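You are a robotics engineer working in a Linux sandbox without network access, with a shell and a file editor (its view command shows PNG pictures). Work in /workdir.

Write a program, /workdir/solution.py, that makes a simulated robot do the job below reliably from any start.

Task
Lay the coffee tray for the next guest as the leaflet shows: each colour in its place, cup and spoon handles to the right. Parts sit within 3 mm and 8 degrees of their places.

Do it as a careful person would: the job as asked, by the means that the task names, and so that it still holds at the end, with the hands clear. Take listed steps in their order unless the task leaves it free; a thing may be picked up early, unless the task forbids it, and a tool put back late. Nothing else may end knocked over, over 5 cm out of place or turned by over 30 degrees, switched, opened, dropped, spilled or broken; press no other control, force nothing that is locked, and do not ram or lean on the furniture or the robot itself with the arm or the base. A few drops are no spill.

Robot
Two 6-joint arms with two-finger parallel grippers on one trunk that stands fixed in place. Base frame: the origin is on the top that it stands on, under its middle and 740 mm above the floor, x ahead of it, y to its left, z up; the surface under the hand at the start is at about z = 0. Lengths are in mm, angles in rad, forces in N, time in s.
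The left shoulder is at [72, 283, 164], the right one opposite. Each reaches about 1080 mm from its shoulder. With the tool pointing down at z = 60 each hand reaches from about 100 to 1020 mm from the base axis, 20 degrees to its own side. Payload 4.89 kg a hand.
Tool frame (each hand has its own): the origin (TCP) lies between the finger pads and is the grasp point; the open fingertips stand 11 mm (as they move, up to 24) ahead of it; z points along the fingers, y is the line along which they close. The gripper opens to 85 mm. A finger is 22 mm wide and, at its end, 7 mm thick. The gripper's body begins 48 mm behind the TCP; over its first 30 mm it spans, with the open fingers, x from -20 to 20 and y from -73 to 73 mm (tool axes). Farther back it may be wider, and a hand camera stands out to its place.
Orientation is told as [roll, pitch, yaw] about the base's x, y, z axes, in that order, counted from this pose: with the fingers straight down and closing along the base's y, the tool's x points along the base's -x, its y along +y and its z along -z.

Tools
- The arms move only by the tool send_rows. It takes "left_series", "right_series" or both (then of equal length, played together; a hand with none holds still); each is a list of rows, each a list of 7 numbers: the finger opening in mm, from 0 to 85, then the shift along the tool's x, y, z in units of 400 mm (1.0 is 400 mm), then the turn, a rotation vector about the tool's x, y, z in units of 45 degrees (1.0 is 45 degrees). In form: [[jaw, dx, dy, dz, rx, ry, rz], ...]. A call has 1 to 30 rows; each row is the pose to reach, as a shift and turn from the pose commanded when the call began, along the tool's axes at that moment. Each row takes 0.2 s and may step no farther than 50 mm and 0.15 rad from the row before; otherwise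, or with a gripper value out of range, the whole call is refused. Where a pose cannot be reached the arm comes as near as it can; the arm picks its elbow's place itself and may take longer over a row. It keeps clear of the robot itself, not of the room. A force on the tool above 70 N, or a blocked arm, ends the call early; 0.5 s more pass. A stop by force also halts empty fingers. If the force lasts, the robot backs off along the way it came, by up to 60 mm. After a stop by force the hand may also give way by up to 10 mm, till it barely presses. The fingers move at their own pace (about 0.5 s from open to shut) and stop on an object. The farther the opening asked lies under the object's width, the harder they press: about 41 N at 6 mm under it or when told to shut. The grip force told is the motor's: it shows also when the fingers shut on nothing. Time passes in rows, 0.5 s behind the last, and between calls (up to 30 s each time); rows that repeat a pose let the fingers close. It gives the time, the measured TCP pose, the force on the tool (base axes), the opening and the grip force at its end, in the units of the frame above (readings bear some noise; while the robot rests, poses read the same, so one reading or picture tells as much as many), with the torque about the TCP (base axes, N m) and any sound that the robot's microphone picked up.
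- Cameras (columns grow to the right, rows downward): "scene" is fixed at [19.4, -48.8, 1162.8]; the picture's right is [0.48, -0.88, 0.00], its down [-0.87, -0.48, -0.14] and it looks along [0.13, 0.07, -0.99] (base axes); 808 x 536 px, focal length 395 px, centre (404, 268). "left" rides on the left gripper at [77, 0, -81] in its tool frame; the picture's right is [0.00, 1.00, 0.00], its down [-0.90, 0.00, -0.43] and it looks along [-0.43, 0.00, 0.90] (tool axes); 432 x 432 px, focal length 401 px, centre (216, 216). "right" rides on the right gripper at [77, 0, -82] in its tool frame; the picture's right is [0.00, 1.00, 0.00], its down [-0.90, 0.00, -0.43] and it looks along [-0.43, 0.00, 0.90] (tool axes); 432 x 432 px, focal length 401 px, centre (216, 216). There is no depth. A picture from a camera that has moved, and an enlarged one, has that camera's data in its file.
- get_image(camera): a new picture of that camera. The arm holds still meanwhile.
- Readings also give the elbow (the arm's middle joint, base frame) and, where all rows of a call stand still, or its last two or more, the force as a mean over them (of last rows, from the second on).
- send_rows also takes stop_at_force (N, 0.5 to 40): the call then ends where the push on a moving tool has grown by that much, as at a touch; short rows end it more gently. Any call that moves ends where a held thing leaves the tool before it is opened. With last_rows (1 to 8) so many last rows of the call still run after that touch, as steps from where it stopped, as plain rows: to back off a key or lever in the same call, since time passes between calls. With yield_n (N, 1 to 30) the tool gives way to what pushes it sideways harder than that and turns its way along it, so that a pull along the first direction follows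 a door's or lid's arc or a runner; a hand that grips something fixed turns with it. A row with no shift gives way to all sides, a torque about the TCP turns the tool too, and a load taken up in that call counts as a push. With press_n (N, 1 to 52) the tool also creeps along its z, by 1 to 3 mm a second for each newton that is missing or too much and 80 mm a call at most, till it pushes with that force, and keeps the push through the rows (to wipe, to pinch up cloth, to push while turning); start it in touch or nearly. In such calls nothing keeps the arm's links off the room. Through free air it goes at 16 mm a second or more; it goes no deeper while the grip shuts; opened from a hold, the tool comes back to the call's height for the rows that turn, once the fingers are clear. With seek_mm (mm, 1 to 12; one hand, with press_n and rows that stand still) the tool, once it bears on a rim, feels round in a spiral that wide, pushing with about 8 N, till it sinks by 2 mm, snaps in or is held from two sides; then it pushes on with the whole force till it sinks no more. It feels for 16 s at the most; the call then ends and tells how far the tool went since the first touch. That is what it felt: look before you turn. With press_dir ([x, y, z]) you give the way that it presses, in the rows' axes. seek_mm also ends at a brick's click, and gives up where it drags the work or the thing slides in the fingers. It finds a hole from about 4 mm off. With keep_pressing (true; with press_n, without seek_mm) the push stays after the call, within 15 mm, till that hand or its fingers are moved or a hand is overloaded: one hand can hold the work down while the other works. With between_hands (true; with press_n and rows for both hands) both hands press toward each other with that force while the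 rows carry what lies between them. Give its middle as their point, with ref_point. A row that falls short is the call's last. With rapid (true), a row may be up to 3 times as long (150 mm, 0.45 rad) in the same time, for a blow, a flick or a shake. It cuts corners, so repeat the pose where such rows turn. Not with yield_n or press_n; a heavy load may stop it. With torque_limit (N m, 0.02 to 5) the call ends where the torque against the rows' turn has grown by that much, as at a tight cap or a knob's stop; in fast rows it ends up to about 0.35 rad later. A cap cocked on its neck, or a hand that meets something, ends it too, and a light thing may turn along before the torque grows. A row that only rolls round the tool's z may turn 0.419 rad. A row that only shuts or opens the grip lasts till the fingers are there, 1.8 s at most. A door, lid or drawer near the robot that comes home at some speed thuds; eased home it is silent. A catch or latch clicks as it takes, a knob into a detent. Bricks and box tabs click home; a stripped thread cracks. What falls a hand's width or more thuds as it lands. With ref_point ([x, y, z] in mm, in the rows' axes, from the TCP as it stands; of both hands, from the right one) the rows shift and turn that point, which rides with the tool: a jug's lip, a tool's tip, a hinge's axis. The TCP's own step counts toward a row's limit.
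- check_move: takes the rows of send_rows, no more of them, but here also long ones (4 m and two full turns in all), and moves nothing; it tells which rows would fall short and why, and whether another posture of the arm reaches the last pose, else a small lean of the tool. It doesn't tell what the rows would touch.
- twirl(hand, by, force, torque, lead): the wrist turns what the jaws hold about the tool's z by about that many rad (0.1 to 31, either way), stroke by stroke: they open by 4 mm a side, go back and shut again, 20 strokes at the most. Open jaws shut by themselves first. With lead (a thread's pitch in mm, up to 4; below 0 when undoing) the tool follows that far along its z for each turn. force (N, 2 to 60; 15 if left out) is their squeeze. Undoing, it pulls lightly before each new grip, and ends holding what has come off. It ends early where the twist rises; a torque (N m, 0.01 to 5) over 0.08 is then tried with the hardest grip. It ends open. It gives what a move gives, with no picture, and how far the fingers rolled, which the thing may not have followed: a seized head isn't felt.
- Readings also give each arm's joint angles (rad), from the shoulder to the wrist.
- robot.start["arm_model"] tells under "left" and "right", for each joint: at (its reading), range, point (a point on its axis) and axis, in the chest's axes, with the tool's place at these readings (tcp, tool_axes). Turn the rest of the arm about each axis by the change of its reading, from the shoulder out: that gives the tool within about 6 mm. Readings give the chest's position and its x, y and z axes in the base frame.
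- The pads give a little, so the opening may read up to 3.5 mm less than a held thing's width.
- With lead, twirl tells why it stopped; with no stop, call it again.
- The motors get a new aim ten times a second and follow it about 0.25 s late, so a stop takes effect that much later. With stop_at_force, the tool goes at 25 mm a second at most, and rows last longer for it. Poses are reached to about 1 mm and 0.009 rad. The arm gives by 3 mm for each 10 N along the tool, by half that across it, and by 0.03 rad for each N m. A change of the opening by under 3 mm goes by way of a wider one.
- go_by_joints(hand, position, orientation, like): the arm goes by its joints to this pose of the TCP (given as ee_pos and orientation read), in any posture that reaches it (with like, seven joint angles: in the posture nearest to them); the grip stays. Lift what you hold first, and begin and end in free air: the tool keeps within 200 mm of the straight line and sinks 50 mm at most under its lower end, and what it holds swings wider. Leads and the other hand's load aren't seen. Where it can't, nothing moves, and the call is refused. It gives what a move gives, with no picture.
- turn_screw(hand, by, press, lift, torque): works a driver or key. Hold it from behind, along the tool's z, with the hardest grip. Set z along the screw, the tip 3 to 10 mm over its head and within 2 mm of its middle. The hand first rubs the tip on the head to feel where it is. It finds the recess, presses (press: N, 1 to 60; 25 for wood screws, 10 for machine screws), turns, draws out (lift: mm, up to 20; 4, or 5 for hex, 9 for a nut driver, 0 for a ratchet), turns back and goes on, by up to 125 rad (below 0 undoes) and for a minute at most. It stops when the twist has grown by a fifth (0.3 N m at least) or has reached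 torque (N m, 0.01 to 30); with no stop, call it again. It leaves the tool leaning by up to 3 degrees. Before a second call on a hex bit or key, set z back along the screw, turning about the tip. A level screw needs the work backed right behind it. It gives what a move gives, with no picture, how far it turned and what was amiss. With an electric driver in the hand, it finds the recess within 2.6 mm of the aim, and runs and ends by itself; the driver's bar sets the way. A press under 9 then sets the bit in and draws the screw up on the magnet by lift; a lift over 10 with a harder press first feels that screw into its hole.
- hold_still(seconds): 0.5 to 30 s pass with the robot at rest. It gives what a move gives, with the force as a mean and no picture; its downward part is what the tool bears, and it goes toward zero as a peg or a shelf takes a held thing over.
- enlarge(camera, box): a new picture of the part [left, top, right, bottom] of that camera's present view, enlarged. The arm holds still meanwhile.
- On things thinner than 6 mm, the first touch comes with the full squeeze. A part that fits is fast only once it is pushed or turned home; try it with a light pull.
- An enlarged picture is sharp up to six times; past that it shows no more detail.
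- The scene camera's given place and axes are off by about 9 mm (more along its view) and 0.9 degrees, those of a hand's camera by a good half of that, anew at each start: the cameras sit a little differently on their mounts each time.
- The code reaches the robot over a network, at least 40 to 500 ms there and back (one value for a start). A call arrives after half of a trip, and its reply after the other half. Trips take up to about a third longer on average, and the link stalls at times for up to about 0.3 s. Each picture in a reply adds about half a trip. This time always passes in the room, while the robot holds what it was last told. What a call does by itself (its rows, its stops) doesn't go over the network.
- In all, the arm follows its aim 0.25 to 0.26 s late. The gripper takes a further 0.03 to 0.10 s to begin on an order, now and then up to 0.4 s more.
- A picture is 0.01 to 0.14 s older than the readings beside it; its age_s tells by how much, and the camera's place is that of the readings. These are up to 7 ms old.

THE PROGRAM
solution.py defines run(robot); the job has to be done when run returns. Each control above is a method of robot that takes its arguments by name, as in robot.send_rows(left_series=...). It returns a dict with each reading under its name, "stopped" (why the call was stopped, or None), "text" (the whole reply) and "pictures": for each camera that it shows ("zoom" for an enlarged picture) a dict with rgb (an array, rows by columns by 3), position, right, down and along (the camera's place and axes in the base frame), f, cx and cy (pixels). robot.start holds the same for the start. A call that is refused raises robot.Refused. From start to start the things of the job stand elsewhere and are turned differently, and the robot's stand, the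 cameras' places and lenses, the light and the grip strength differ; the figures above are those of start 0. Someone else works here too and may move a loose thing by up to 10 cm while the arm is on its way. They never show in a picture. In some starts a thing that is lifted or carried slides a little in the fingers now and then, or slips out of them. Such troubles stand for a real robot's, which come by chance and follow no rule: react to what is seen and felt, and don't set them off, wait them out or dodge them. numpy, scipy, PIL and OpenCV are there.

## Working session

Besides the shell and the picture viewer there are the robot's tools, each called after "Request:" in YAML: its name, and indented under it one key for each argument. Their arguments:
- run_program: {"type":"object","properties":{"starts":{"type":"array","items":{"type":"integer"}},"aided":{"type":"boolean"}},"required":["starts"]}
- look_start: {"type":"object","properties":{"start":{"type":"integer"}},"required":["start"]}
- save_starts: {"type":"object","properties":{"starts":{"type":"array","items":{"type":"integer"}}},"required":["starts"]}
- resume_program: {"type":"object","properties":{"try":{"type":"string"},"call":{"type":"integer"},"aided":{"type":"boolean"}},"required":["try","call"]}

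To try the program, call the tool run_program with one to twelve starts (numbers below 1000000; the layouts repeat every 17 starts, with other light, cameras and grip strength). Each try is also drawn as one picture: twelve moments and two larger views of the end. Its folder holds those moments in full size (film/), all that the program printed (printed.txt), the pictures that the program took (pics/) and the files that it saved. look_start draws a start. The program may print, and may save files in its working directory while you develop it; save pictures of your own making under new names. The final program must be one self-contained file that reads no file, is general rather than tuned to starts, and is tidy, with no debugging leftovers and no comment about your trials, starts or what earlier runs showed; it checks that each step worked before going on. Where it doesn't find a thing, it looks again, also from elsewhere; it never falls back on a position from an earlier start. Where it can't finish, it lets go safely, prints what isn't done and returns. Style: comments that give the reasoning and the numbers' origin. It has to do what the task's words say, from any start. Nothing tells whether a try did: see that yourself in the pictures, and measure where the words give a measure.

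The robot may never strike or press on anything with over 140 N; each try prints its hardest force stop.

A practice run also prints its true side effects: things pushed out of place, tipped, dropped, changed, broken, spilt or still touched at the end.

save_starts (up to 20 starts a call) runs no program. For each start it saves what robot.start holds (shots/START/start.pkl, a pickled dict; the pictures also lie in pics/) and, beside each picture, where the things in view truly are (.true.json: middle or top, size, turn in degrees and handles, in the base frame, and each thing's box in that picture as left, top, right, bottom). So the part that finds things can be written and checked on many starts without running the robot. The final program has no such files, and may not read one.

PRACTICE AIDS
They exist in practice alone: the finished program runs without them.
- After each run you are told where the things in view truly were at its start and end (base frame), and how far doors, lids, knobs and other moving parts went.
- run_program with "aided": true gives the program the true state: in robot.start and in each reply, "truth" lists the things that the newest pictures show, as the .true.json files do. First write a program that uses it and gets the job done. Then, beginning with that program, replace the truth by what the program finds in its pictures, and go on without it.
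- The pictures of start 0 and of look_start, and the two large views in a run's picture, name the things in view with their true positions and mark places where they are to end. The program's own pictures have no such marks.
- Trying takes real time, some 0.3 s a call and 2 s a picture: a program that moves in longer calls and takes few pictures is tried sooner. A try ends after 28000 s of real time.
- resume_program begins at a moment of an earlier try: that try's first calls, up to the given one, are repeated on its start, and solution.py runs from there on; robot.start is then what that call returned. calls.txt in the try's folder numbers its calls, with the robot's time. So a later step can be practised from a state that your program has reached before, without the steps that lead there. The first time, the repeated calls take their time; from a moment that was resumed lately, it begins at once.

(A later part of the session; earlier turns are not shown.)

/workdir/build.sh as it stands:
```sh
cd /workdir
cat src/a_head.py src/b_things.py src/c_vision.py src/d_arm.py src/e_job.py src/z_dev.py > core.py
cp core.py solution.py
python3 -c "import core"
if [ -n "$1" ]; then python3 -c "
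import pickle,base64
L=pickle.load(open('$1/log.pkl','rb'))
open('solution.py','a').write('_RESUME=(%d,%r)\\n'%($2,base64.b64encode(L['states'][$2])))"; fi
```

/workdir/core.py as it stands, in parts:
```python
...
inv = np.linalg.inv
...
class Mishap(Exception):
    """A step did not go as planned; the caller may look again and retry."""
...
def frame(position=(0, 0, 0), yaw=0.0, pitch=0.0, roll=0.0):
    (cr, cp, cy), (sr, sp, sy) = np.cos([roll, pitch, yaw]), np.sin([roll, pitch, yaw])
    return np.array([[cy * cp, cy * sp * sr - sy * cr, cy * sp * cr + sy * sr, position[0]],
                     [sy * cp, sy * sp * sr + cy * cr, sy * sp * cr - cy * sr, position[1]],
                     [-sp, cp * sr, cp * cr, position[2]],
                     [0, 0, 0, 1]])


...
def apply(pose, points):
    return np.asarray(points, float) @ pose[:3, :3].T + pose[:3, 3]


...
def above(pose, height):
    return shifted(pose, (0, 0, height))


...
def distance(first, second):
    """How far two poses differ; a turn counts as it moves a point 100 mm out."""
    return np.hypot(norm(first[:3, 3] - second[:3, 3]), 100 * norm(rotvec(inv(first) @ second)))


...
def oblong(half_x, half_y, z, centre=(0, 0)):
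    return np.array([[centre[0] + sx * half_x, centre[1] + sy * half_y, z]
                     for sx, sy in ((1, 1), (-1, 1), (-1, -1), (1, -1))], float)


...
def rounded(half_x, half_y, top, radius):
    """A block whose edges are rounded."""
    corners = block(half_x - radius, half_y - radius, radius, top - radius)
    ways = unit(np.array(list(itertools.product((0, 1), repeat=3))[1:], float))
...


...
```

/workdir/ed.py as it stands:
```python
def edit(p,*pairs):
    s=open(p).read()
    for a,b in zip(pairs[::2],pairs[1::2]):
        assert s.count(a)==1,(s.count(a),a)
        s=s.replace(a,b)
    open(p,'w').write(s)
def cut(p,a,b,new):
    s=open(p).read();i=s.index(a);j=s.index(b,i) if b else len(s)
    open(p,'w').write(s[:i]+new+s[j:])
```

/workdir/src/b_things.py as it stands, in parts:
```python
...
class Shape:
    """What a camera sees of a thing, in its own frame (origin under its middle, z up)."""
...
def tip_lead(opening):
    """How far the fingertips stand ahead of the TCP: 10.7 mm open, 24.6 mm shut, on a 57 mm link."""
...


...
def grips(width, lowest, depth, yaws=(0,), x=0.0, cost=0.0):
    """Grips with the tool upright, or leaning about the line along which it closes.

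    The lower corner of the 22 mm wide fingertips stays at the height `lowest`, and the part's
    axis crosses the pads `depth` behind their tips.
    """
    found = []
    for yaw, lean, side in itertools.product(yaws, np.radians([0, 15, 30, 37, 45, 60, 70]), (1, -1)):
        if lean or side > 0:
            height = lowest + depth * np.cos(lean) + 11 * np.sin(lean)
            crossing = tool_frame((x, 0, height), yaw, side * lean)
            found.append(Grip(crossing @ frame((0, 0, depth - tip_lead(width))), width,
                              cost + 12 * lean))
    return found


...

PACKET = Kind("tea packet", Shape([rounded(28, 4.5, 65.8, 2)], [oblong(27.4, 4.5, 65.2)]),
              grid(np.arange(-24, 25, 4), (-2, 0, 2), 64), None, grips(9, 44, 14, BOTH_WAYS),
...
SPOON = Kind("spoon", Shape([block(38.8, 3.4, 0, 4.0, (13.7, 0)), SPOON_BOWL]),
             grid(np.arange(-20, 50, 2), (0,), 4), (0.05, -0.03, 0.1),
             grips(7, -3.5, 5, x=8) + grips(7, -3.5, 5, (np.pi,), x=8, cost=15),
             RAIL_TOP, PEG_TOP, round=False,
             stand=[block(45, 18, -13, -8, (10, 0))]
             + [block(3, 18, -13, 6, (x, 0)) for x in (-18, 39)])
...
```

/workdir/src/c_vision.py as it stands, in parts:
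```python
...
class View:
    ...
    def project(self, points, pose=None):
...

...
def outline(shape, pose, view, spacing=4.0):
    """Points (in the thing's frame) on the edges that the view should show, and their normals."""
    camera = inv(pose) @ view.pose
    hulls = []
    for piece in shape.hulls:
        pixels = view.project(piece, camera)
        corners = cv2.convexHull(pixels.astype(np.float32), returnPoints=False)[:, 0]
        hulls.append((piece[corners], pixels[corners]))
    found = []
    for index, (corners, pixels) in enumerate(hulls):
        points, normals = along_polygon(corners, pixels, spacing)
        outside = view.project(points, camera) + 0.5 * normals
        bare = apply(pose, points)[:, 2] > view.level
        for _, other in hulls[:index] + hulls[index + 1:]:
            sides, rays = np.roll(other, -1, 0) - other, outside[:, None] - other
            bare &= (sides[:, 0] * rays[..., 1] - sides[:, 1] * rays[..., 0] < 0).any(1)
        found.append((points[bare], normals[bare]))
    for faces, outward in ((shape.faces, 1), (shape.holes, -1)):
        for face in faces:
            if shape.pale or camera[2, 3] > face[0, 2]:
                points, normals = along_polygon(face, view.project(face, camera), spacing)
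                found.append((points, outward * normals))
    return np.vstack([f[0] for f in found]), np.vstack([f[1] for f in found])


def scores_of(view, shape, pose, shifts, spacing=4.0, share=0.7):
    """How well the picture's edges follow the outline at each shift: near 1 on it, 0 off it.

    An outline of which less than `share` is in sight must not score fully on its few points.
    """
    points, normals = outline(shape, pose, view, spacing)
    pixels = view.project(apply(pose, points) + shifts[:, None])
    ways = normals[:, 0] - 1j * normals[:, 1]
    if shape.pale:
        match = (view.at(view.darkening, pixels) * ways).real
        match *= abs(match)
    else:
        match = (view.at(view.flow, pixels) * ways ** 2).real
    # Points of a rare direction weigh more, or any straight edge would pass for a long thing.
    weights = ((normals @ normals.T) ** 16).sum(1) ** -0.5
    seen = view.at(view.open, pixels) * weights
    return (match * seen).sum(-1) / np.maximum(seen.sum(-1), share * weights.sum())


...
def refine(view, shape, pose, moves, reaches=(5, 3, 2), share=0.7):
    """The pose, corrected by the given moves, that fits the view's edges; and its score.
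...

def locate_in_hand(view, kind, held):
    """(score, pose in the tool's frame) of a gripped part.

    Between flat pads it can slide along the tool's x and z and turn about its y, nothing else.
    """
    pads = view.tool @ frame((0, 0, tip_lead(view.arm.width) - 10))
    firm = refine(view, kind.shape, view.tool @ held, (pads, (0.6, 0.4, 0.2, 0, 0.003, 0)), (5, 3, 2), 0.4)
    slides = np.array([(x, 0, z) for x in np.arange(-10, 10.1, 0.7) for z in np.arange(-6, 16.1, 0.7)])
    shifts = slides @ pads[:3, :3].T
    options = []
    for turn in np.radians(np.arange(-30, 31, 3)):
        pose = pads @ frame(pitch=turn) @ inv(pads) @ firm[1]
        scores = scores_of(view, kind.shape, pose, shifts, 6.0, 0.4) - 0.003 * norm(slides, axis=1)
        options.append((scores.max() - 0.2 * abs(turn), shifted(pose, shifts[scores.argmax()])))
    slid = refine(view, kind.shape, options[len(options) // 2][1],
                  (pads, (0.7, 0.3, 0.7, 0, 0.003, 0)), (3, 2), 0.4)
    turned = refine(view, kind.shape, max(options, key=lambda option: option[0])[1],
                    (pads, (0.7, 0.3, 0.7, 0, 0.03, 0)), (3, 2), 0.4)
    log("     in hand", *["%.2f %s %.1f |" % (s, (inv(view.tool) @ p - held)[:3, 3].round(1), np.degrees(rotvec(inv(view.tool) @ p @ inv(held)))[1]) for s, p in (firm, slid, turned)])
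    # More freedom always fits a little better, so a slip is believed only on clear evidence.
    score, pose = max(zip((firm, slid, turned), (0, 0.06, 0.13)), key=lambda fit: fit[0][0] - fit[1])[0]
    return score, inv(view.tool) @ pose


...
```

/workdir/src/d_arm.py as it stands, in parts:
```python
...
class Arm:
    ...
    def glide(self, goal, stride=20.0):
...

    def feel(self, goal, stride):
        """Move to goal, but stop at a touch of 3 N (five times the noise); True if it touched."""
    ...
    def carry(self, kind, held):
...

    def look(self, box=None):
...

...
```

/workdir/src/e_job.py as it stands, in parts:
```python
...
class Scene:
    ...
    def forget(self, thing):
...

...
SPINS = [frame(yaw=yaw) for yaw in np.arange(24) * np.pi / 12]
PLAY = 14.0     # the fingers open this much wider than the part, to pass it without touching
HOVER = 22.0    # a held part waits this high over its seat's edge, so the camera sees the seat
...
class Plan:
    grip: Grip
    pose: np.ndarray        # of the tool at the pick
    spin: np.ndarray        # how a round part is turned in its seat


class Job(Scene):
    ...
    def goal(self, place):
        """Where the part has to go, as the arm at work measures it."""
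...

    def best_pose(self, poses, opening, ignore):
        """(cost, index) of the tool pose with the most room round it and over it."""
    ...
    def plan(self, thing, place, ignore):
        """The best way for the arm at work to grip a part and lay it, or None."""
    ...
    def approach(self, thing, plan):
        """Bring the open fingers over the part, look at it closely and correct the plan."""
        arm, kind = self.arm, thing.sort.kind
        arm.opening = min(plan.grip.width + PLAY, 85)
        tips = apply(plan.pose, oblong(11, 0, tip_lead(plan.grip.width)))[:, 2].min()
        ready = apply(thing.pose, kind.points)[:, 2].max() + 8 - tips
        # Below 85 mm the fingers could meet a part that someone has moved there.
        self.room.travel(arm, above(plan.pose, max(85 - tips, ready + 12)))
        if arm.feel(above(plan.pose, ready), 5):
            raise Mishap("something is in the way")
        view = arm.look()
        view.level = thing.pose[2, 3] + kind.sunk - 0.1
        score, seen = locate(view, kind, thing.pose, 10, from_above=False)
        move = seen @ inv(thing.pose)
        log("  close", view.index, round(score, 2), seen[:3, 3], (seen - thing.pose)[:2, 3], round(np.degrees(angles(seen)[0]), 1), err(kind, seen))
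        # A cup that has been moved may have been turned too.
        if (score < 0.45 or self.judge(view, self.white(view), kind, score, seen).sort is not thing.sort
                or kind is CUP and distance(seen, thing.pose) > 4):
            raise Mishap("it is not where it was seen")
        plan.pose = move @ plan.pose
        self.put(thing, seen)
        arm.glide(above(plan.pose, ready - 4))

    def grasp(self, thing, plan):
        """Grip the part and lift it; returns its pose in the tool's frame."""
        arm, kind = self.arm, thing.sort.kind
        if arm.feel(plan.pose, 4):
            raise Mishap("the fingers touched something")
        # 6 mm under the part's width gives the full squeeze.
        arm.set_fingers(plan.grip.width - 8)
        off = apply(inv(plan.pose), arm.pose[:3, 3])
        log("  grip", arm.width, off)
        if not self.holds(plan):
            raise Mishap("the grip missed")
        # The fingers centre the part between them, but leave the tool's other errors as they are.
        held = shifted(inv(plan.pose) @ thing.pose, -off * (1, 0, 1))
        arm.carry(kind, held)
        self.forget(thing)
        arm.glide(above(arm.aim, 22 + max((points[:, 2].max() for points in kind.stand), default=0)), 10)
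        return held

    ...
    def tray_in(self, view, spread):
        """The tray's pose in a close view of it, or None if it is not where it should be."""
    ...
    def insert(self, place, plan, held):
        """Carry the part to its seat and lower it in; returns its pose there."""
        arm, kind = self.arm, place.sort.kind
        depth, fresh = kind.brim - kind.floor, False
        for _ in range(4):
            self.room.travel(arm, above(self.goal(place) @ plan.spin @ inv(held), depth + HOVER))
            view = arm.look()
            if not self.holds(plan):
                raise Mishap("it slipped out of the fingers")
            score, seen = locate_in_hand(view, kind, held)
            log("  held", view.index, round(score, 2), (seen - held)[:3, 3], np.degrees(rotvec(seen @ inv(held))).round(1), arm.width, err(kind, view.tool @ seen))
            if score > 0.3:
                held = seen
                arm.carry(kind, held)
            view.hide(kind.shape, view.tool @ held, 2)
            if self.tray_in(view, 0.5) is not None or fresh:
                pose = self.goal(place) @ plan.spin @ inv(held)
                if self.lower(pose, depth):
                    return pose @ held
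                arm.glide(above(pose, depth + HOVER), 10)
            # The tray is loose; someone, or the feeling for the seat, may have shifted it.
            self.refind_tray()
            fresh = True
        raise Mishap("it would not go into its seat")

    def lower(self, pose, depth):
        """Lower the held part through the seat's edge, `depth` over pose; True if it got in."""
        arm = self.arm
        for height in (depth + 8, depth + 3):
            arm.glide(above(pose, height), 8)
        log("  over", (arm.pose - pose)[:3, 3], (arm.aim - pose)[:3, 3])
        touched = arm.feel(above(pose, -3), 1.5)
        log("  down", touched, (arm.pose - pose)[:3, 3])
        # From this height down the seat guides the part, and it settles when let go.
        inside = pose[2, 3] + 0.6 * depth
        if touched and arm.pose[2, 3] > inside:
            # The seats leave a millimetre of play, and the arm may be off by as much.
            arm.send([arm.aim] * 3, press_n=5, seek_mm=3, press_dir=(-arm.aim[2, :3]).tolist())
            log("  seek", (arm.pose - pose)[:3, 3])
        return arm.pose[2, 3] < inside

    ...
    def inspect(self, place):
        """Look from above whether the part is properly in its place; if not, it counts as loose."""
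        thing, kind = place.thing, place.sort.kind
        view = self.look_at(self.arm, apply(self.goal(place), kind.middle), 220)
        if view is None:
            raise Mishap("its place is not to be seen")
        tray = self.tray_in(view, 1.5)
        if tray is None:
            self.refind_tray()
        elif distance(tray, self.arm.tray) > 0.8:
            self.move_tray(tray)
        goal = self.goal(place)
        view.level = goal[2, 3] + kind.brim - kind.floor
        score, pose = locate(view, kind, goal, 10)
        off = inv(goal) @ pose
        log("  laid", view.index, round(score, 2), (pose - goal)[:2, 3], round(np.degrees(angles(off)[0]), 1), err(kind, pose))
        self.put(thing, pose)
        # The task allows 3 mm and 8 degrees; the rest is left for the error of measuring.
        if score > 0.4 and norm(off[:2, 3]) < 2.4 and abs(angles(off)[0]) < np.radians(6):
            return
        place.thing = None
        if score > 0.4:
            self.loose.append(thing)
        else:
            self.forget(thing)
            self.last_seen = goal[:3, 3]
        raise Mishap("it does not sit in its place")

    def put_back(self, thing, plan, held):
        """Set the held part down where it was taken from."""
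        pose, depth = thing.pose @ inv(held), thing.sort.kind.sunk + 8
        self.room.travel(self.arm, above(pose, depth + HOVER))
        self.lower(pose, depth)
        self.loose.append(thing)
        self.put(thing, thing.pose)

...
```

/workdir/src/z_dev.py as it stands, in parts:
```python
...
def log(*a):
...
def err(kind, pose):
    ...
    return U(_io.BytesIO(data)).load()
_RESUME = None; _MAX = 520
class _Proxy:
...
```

```bash
cd /workdir && python3 - <<'E'
from ed import *
edit('src/b_things.py','Shape([rounded(28, 4.5, 65.8, 2)], [oblong(27.4, 4.5, 65.2)])','Shape([rounded(28, 4.5, 65.8, 2)])')
edit('src/c_vision.py','''    for piece in shape.hulls:
        pixels = view.project(piece, camera)
''','''    for piece in (hull for hull in shape.hulls if apply(pose, hull)[:, 2].max() > view.level):
        pixels = view.project(piece, camera)
''','''    found = []
    for index, (corners, pixels) in enumerate(hulls):''','''    found = [(np.zeros((0, 3)), np.zeros((0, 2)))]
    for index, (corners, pixels) in enumerate(hulls):''',
'np.maximum(seen.sum(-1), share * weights.sum())','np.maximum(seen.sum(-1), share * weights.sum() + 1e-6)',
'np.radians(np.arange(-30, 31, 3))','np.radians(np.arange(-60, 61, 3))',
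'for z in np.arange(-6, 16.1, 0.7)','for z in np.arange(-6, 20.1, 0.7)',
'(0, 0.06, 0.13)','(0, 0.07, 0.12)',
'''def locate_in_hand(view, kind, held):''','''def between_pads(view):
    return view.tool @ frame((0, 0, tip_lead(view.arm.width) - 10))


def seeming_pose(view, kind, held):
    """Where a part that has just been gripped fits the picture best, in the tool's frame.

    A model that is 0.3 mm too large seems 2 mm farther away; that must not pass for a slide later.
    """
    score, pose = refine(view, kind.shape, view.tool @ held, (between_pads(view), (1, 0.5, 1, 0, 0.003, 0)),
                         (5, 3, 2, 2), 0.4)
    log("  gripped", view.index, round(score, 2), (inv(view.tool) @ pose - held)[:3, 3], err(kind, view.tool @ held))
    return inv(view.tool) @ pose


def locate_in_hand(view, kind, held):''',
'''    pads = view.tool @ frame((0, 0, tip_lead(view.arm.width) - 10))
    firm''','''    pads = between_pads(view)
    firm''',
'''    score, pose = max(zip((firm, slid, turned), (0, 0.07, 0.12)), key=lambda fit: fit[0][0] - fit[1])[0]
    return score, inv(view.tool) @ pose
''','''    score, pose = max((firm[0], view.tool @ held), (slid[0] - 0.07, slid[1]), (turned[0] - 0.12, turned[1]),
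                      key=lambda fit: fit[0])
    return score, inv(view.tool) @ pose
''')
edit('src/e_job.py',
'''        arm.carry(kind, held)
        self.forget(thing)
''','''        view = arm.look()
        view.level = thing.pose[2, 3] + kind.sunk - 0.1
        plan.bias = inv(held) @ seeming_pose(view, kind, held)
        arm.carry(kind, held)
        self.forget(thing)
''',
'''    spin: np.ndarray        # how a round part is turned in its seat
''','''    spin: np.ndarray        # how a round part is turned in its seat
    bias: np.ndarray = None
''',
'''            score, seen = locate_in_hand(view, kind, held)
''','''            score, seen = locate_in_hand(view, kind, held @ plan.bias)
            seen = seen @ inv(plan.bias)
''',
'''                held = seen
                arm.carry(kind, held)
''','''                held[:] = seen
                arm.carry(kind, held)
''',
'''            if self.tray_in(view, 0.5) is not None or fresh:
''','''            if distance(above(self.goal(place) @ plan.spin @ inv(held), depth + HOVER), arm.pose) > 15:
                spins = SPINS if kind.round else SPINS[:1]
                index = self.best_pose([self.goal(place) @ spin @ inv(held) for spin in spins], plan.grip.width + PLAY, ())[1]
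                if index is None:
                    raise Mishap("it has turned too far in the fingers")
                plan.spin = spins[index]
                continue
            if self.tray_in(view, 0.5) is not None or fresh:
''',
'''        for height in (depth + 8, depth + 3):
            arm.glide(above(pose, height), 8)
''','''        if arm.feel(above(pose, depth + 8), 5):
            return False
        arm.glide(above(pose, depth + 3), 8)
''',
'''        view.level = goal[2, 3] + kind.brim - kind.floor
''','''        if kind is not SPOON:
            view.level = kind.brim
''',
'''        pose, depth = thing.pose @ inv(held), thing.sort.kind.sunk + 8
''','''        poses = [thing.pose @ spin @ inv(held) for spin in (SPINS[:1] if thing.sort.kind.stand else SPINS)]
        index = self.best_pose(poses, plan.grip.width + PLAY, ("stands",))[1] or 0
        pose, depth = poses[index], thing.sort.kind.sunk + 8
        thing.pose = pose @ held
''')
edit('src/z_dev.py','_MAX = 520','_MAX = 480')
E
sh build.sh; grep -n "handle" src/c_vision.py; sed -i '/log("     handle"/d' src/c_vision.py; sh build.sh
```

```text
275:    log("     handle", scores.max().round(2), np.roll(scores, -scores.argmax())[10:-10].max().round(2))
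282:    Only a view from above shows where a cup's handle points.
```

Request:
run_program:
  starts: [2,3,4,5]
  aided: true

```text
start 2: the program ran to its end; ended at 950 s after 411 calls; force stops 0; side effects: none; picture: runs/014_start2/film.png
truly, at the start (base frame, mm): tea packet middle [378.0, -290.0, 38.0], turned -90.0 degrees; tea packet middle [423.0, -290.0, 38.0], turned -90.0 degrees; tea packet middle [333.0, -290.0, 38.0], turned -90.0 degrees; coffee capsule middle [419.0, -428.0, 15.0], turned 133.0 degrees; coffee capsule middle [92.0, -209.0, 15.0], turned -143.0 degrees; coffee capsule middle [165.0, 100.0, 15.0], turned -138.0 degrees; coffee capsule middle [573.0, -304.0, 15.0], turned -171.0 degrees; milk pot middle [285.0, -364.0, 14.0], turned 129.0 degrees; sugar pot middle [75.0, 299.0, 22.0], turned 38.0 degrees; sugar pot lid middle [263.0, 449.0, 14.0], turned -103.0 degrees; espresso cup middle [363.0, 282.0, 28.0], turned -86.0 degrees; espresso cup middle [400.0, 417.0, 28.0], turned -123.0 degrees; espresso spoon middle [257.0, 313.0, 15.0], turned -90.0 degrees; espresso spoon middle [293.0, 313.0, 15.0], turned -90.0 degrees; leaflet middle [629.0, -14.0, 133.0], turned -88.0 degrees; coffee tray middle [356.0, 40.0, 19.0], turned -90.0 degrees
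truly, at the end (base frame, mm): tea packet middle [438.0, 168.0, 52.0], turned -90.0 degrees; tea packet middle [438.0, 95.0, 52.0], turned -90.0 degrees; tea packet middle [438.0, 24.0, 52.0], turned -90.0 degrees; coffee capsule middle [368.0, 179.0, 24.0], turned -166.0 degrees; coffee capsule middle [367.0, 128.0, 24.0], turned -126.0 degrees; coffee capsule middle [368.0, 76.0, 24.0], turned -107.0 degrees; coffee capsule middle [368.0, 25.0, 24.0], turned -126.0 degrees; milk pot middle [354.0, -45.0, 23.0], turned 159.0 degrees; milk pot middle [353.0, -99.0, 23.0], turned 5.0 degrees; sugar pot middle [75.0, 299.0, 22.0], turned 38.0 degrees; sugar pot lid middle [263.0, 449.0, 14.0], turned -103.0 degrees; espresso cup middle [294.0, 159.0, 37.0], turned -90.0 degrees; espresso cup middle [294.0, 64.0, 37.0], turned -90.0 degrees; espresso spoon middle [257.0, 313.0, 15.0], turned -90.0 degrees; espresso spoon middle [305.0, -65.0, 28.0], turned -90.0 degrees
not done: ['capsule 4', 'sugar pot', 'lid', 'spoon 2']
real 859 cpu 153 views 135

start 3: the program ran to its end; ended at 700 s after 333 calls; force stops 0; side effects: none; picture: runs/014_start3/film.png
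truly, at the start (base frame, mm): tea packet middle [378.0, -290.0, 38.0], turned -90.0 degrees; tea packet middle [423.0, -290.0, 38.0], turned -90.0 degrees; tea packet middle [333.0, -290.0, 38.0], turned -90.0 degrees; coffee capsule middle [532.0, -224.0, 15.0], turned 125.0 degrees; coffee capsule middle [236.0, -226.0, 15.0], turned -161.0 degrees; coffee capsule middle [521.0, -302.0, 15.0], turned -22.0 degrees; milk pot middle [235.0, -340.0, 14.0], turned 134.0 degrees; milk pot middle [490.0, -406.0, 14.0], turned -155.0 degrees; sugar pot middle [574.0, 305.0, 22.0], turned -6.0 degrees; sugar pot lid middle [478.0, 370.0, 14.0], turned -106.0 degrees; espresso cup middle [369.0, 354.0, 28.0], turned 77.0 degrees; espresso cup middle [460.0, 469.0, 28.0], turned 129.0 degrees; espresso spoon middle [257.0, 313.0, 15.0], turned -90.0 degrees; espresso spoon middle [293.0, 313.0, 15.0], turned -90.0 degrees; leaflet middle [626.0, 42.0, 133.0], turned -90.0 degrees; coffee tray middle [356.0, 40.0, 19.0], turned -90.0 degrees
truly, at the end (base frame, mm): coffee capsule middle [368.0, 75.0, 24.0], turned -146.0 degrees; coffee capsule middle [368.0, 23.0, 24.0], turned 24.0 degrees; milk pot middle [354.0, -46.0, 23.0], turned 149.0 degrees; milk pot middle [354.0, -100.0, 23.0], turned -109.0 degrees; espresso cup middle [295.0, 63.0, 37.0], turned -90.0 degrees; espresso spoon middle [304.0, -67.0, 28.0], turned -91.0 degrees; espresso spoon middle [271.0, -68.0, 28.0], turned -90.0 degrees
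not done: []
real 653 cpu 48 views 91

start 4: the program ran to its end; ended at 781 s after 357 calls; force stops 0; side effects: none; picture: runs/014_start4/film.png
truly, at the start (base frame, mm): tea packet middle [378.0, -340.0, 38.0], turned -90.0 degrees; tea packet middle [423.0, -340.0, 38.0], turned -90.0 degrees; tea packet middle [333.0, -340.0, 38.0], turned -90.0 degrees; coffee capsule middle [79.0, -23.0, 15.0], turned 87.0 degrees; coffee capsule middle [342.0, -488.0, 15.0], turned -27.0 degrees; coffee capsule middle [196.0, -312.0, 15.0], turned 18.0 degrees; coffee capsule middle [518.0, -348.0, 15.0], turned 32.0 degrees; milk pot middle [134.0, -226.0, 14.0], turned 133.0 degrees; milk pot middle [286.0, -259.0, 14.0], turned -98.0 degrees; sugar pot middle [552.0, 282.0, 22.0], turned -5.0 degrees; sugar pot lid middle [394.0, 343.0, 14.0], turned -11.0 degrees; espresso cup middle [441.0, 250.0, 28.0], turned -82.0 degrees; espresso cup middle [280.0, 395.0, 28.0], turned -45.0 degrees; espresso spoon middle [257.0, 263.0, 15.0], turned -90.0 degrees; espresso spoon middle [293.0, 263.0, 15.0], turned -90.0 degrees; leaflet middle [604.0, 9.0, 133.0], turned -86.0 degrees
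truly, at the end (base frame, mm): tea packet middle [438.0, 115.0, 52.0], turned -90.0 degrees; tea packet middle [438.0, 45.0, 52.0], turned -90.0 degrees; tea packet middle [437.0, -29.0, 52.0], turned -90.0 degrees; coffee capsule middle [370.0, 129.0, 24.0], turned -1.0 degrees; coffee capsule middle [368.0, 76.0, 24.0], turned 48.0 degrees; coffee capsule middle [368.0, 24.0, 24.0], turned 61.0 degrees; coffee capsule middle [367.0, -27.0, 24.0], turned 62.0 degrees; milk pot middle [352.0, -96.0, 23.0], turned 103.0 degrees; milk pot middle [351.0, -151.0, 23.0], turned -83.0 degrees; sugar pot middle [421.0, -137.0, 31.0], turned -21.0 degrees; sugar pot lid middle [421.0, -138.0, 60.0], turned -56.0 degrees; espresso cup middle [294.0, 108.0, 37.0], turned -91.0 degrees; espresso cup middle [295.0, 13.0, 37.0], turned -90.0 degrees; espresso spoon middle [257.0, 263.0, 15.0], turned -90.0 degrees; espresso spoon middle [305.0, -118.0, 28.0], turned -90.0 degrees
not done: ['capsule 4', 'spoon 2']
real 740 cpu 82 views 104

start 5: the program ran to its end; ended at 642 s after 324 calls; force stops 0; side effects: none; picture: runs/014_start5/film.png
truly, at the start (base frame, mm): tea packet middle [378.0, -290.0, 38.0], turned -90.0 degrees; tea packet middle [423.0, -290.0, 38.0], turned -90.0 degrees; tea packet middle [333.0, -290.0, 38.0], turned -90.0 degrees; coffee capsule middle [419.0, -212.0, 15.0], turned -19.0 degrees; coffee capsule middle [139.0, -90.0, 15.0], turned 168.0 degrees; coffee capsule middle [154.0, -156.0, 15.0], turned 84.0 degrees; coffee capsule middle [137.0, -307.0, 15.0], turned -89.0 degrees; milk pot middle [195.0, -254.0, 14.0], turned -164.0 degrees; milk pot middle [414.0, -414.0, 14.0], turned -176.0 degrees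; sugar pot middle [147.0, 149.0, 22.0], turned -96.0 degrees; sugar pot lid middle [512.0, 274.0, 14.0], turned -20.0 degrees; espresso cup middle [434.0, 338.0, 28.0], turned -95.0 degrees; espresso cup middle [368.0, 449.0, 28.0], turned -108.0 degrees; espresso spoon middle [257.0, 313.0, 15.0], turned -90.0 degrees; espresso spoon middle [293.0, 313.0, 15.0], turned -90.0 degrees; leaflet middle [602.0, -23.0, 133.0], turned -85.0 degrees
truly, at the end (base frame, mm): coffee capsule middle [368.0, 24.0, 24.0], turned -76.0 degrees; milk pot middle [352.0, -100.0, 23.0], turned -164.0 degrees; milk pot middle [353.0, -45.0, 23.0], turned -130.0 degrees; sugar pot middle [422.0, -86.0, 31.0], turned -82.0 degrees; sugar pot lid middle [422.0, -87.0, 60.0], turned -66.0 degrees; espresso cup middle [294.0, 64.0, 37.0], turned -89.0 degrees; espresso cup middle [294.0, 159.0, 37.0], turned -89.0 degrees; espresso spoon middle [304.0, -67.0, 28.0], turned -90.0 degrees; espresso spoon middle [293.0, 313.0, 15.0], turned -90.0 degrees
not done: ['spoon 2']
real 557 cpu 57 views 96
```

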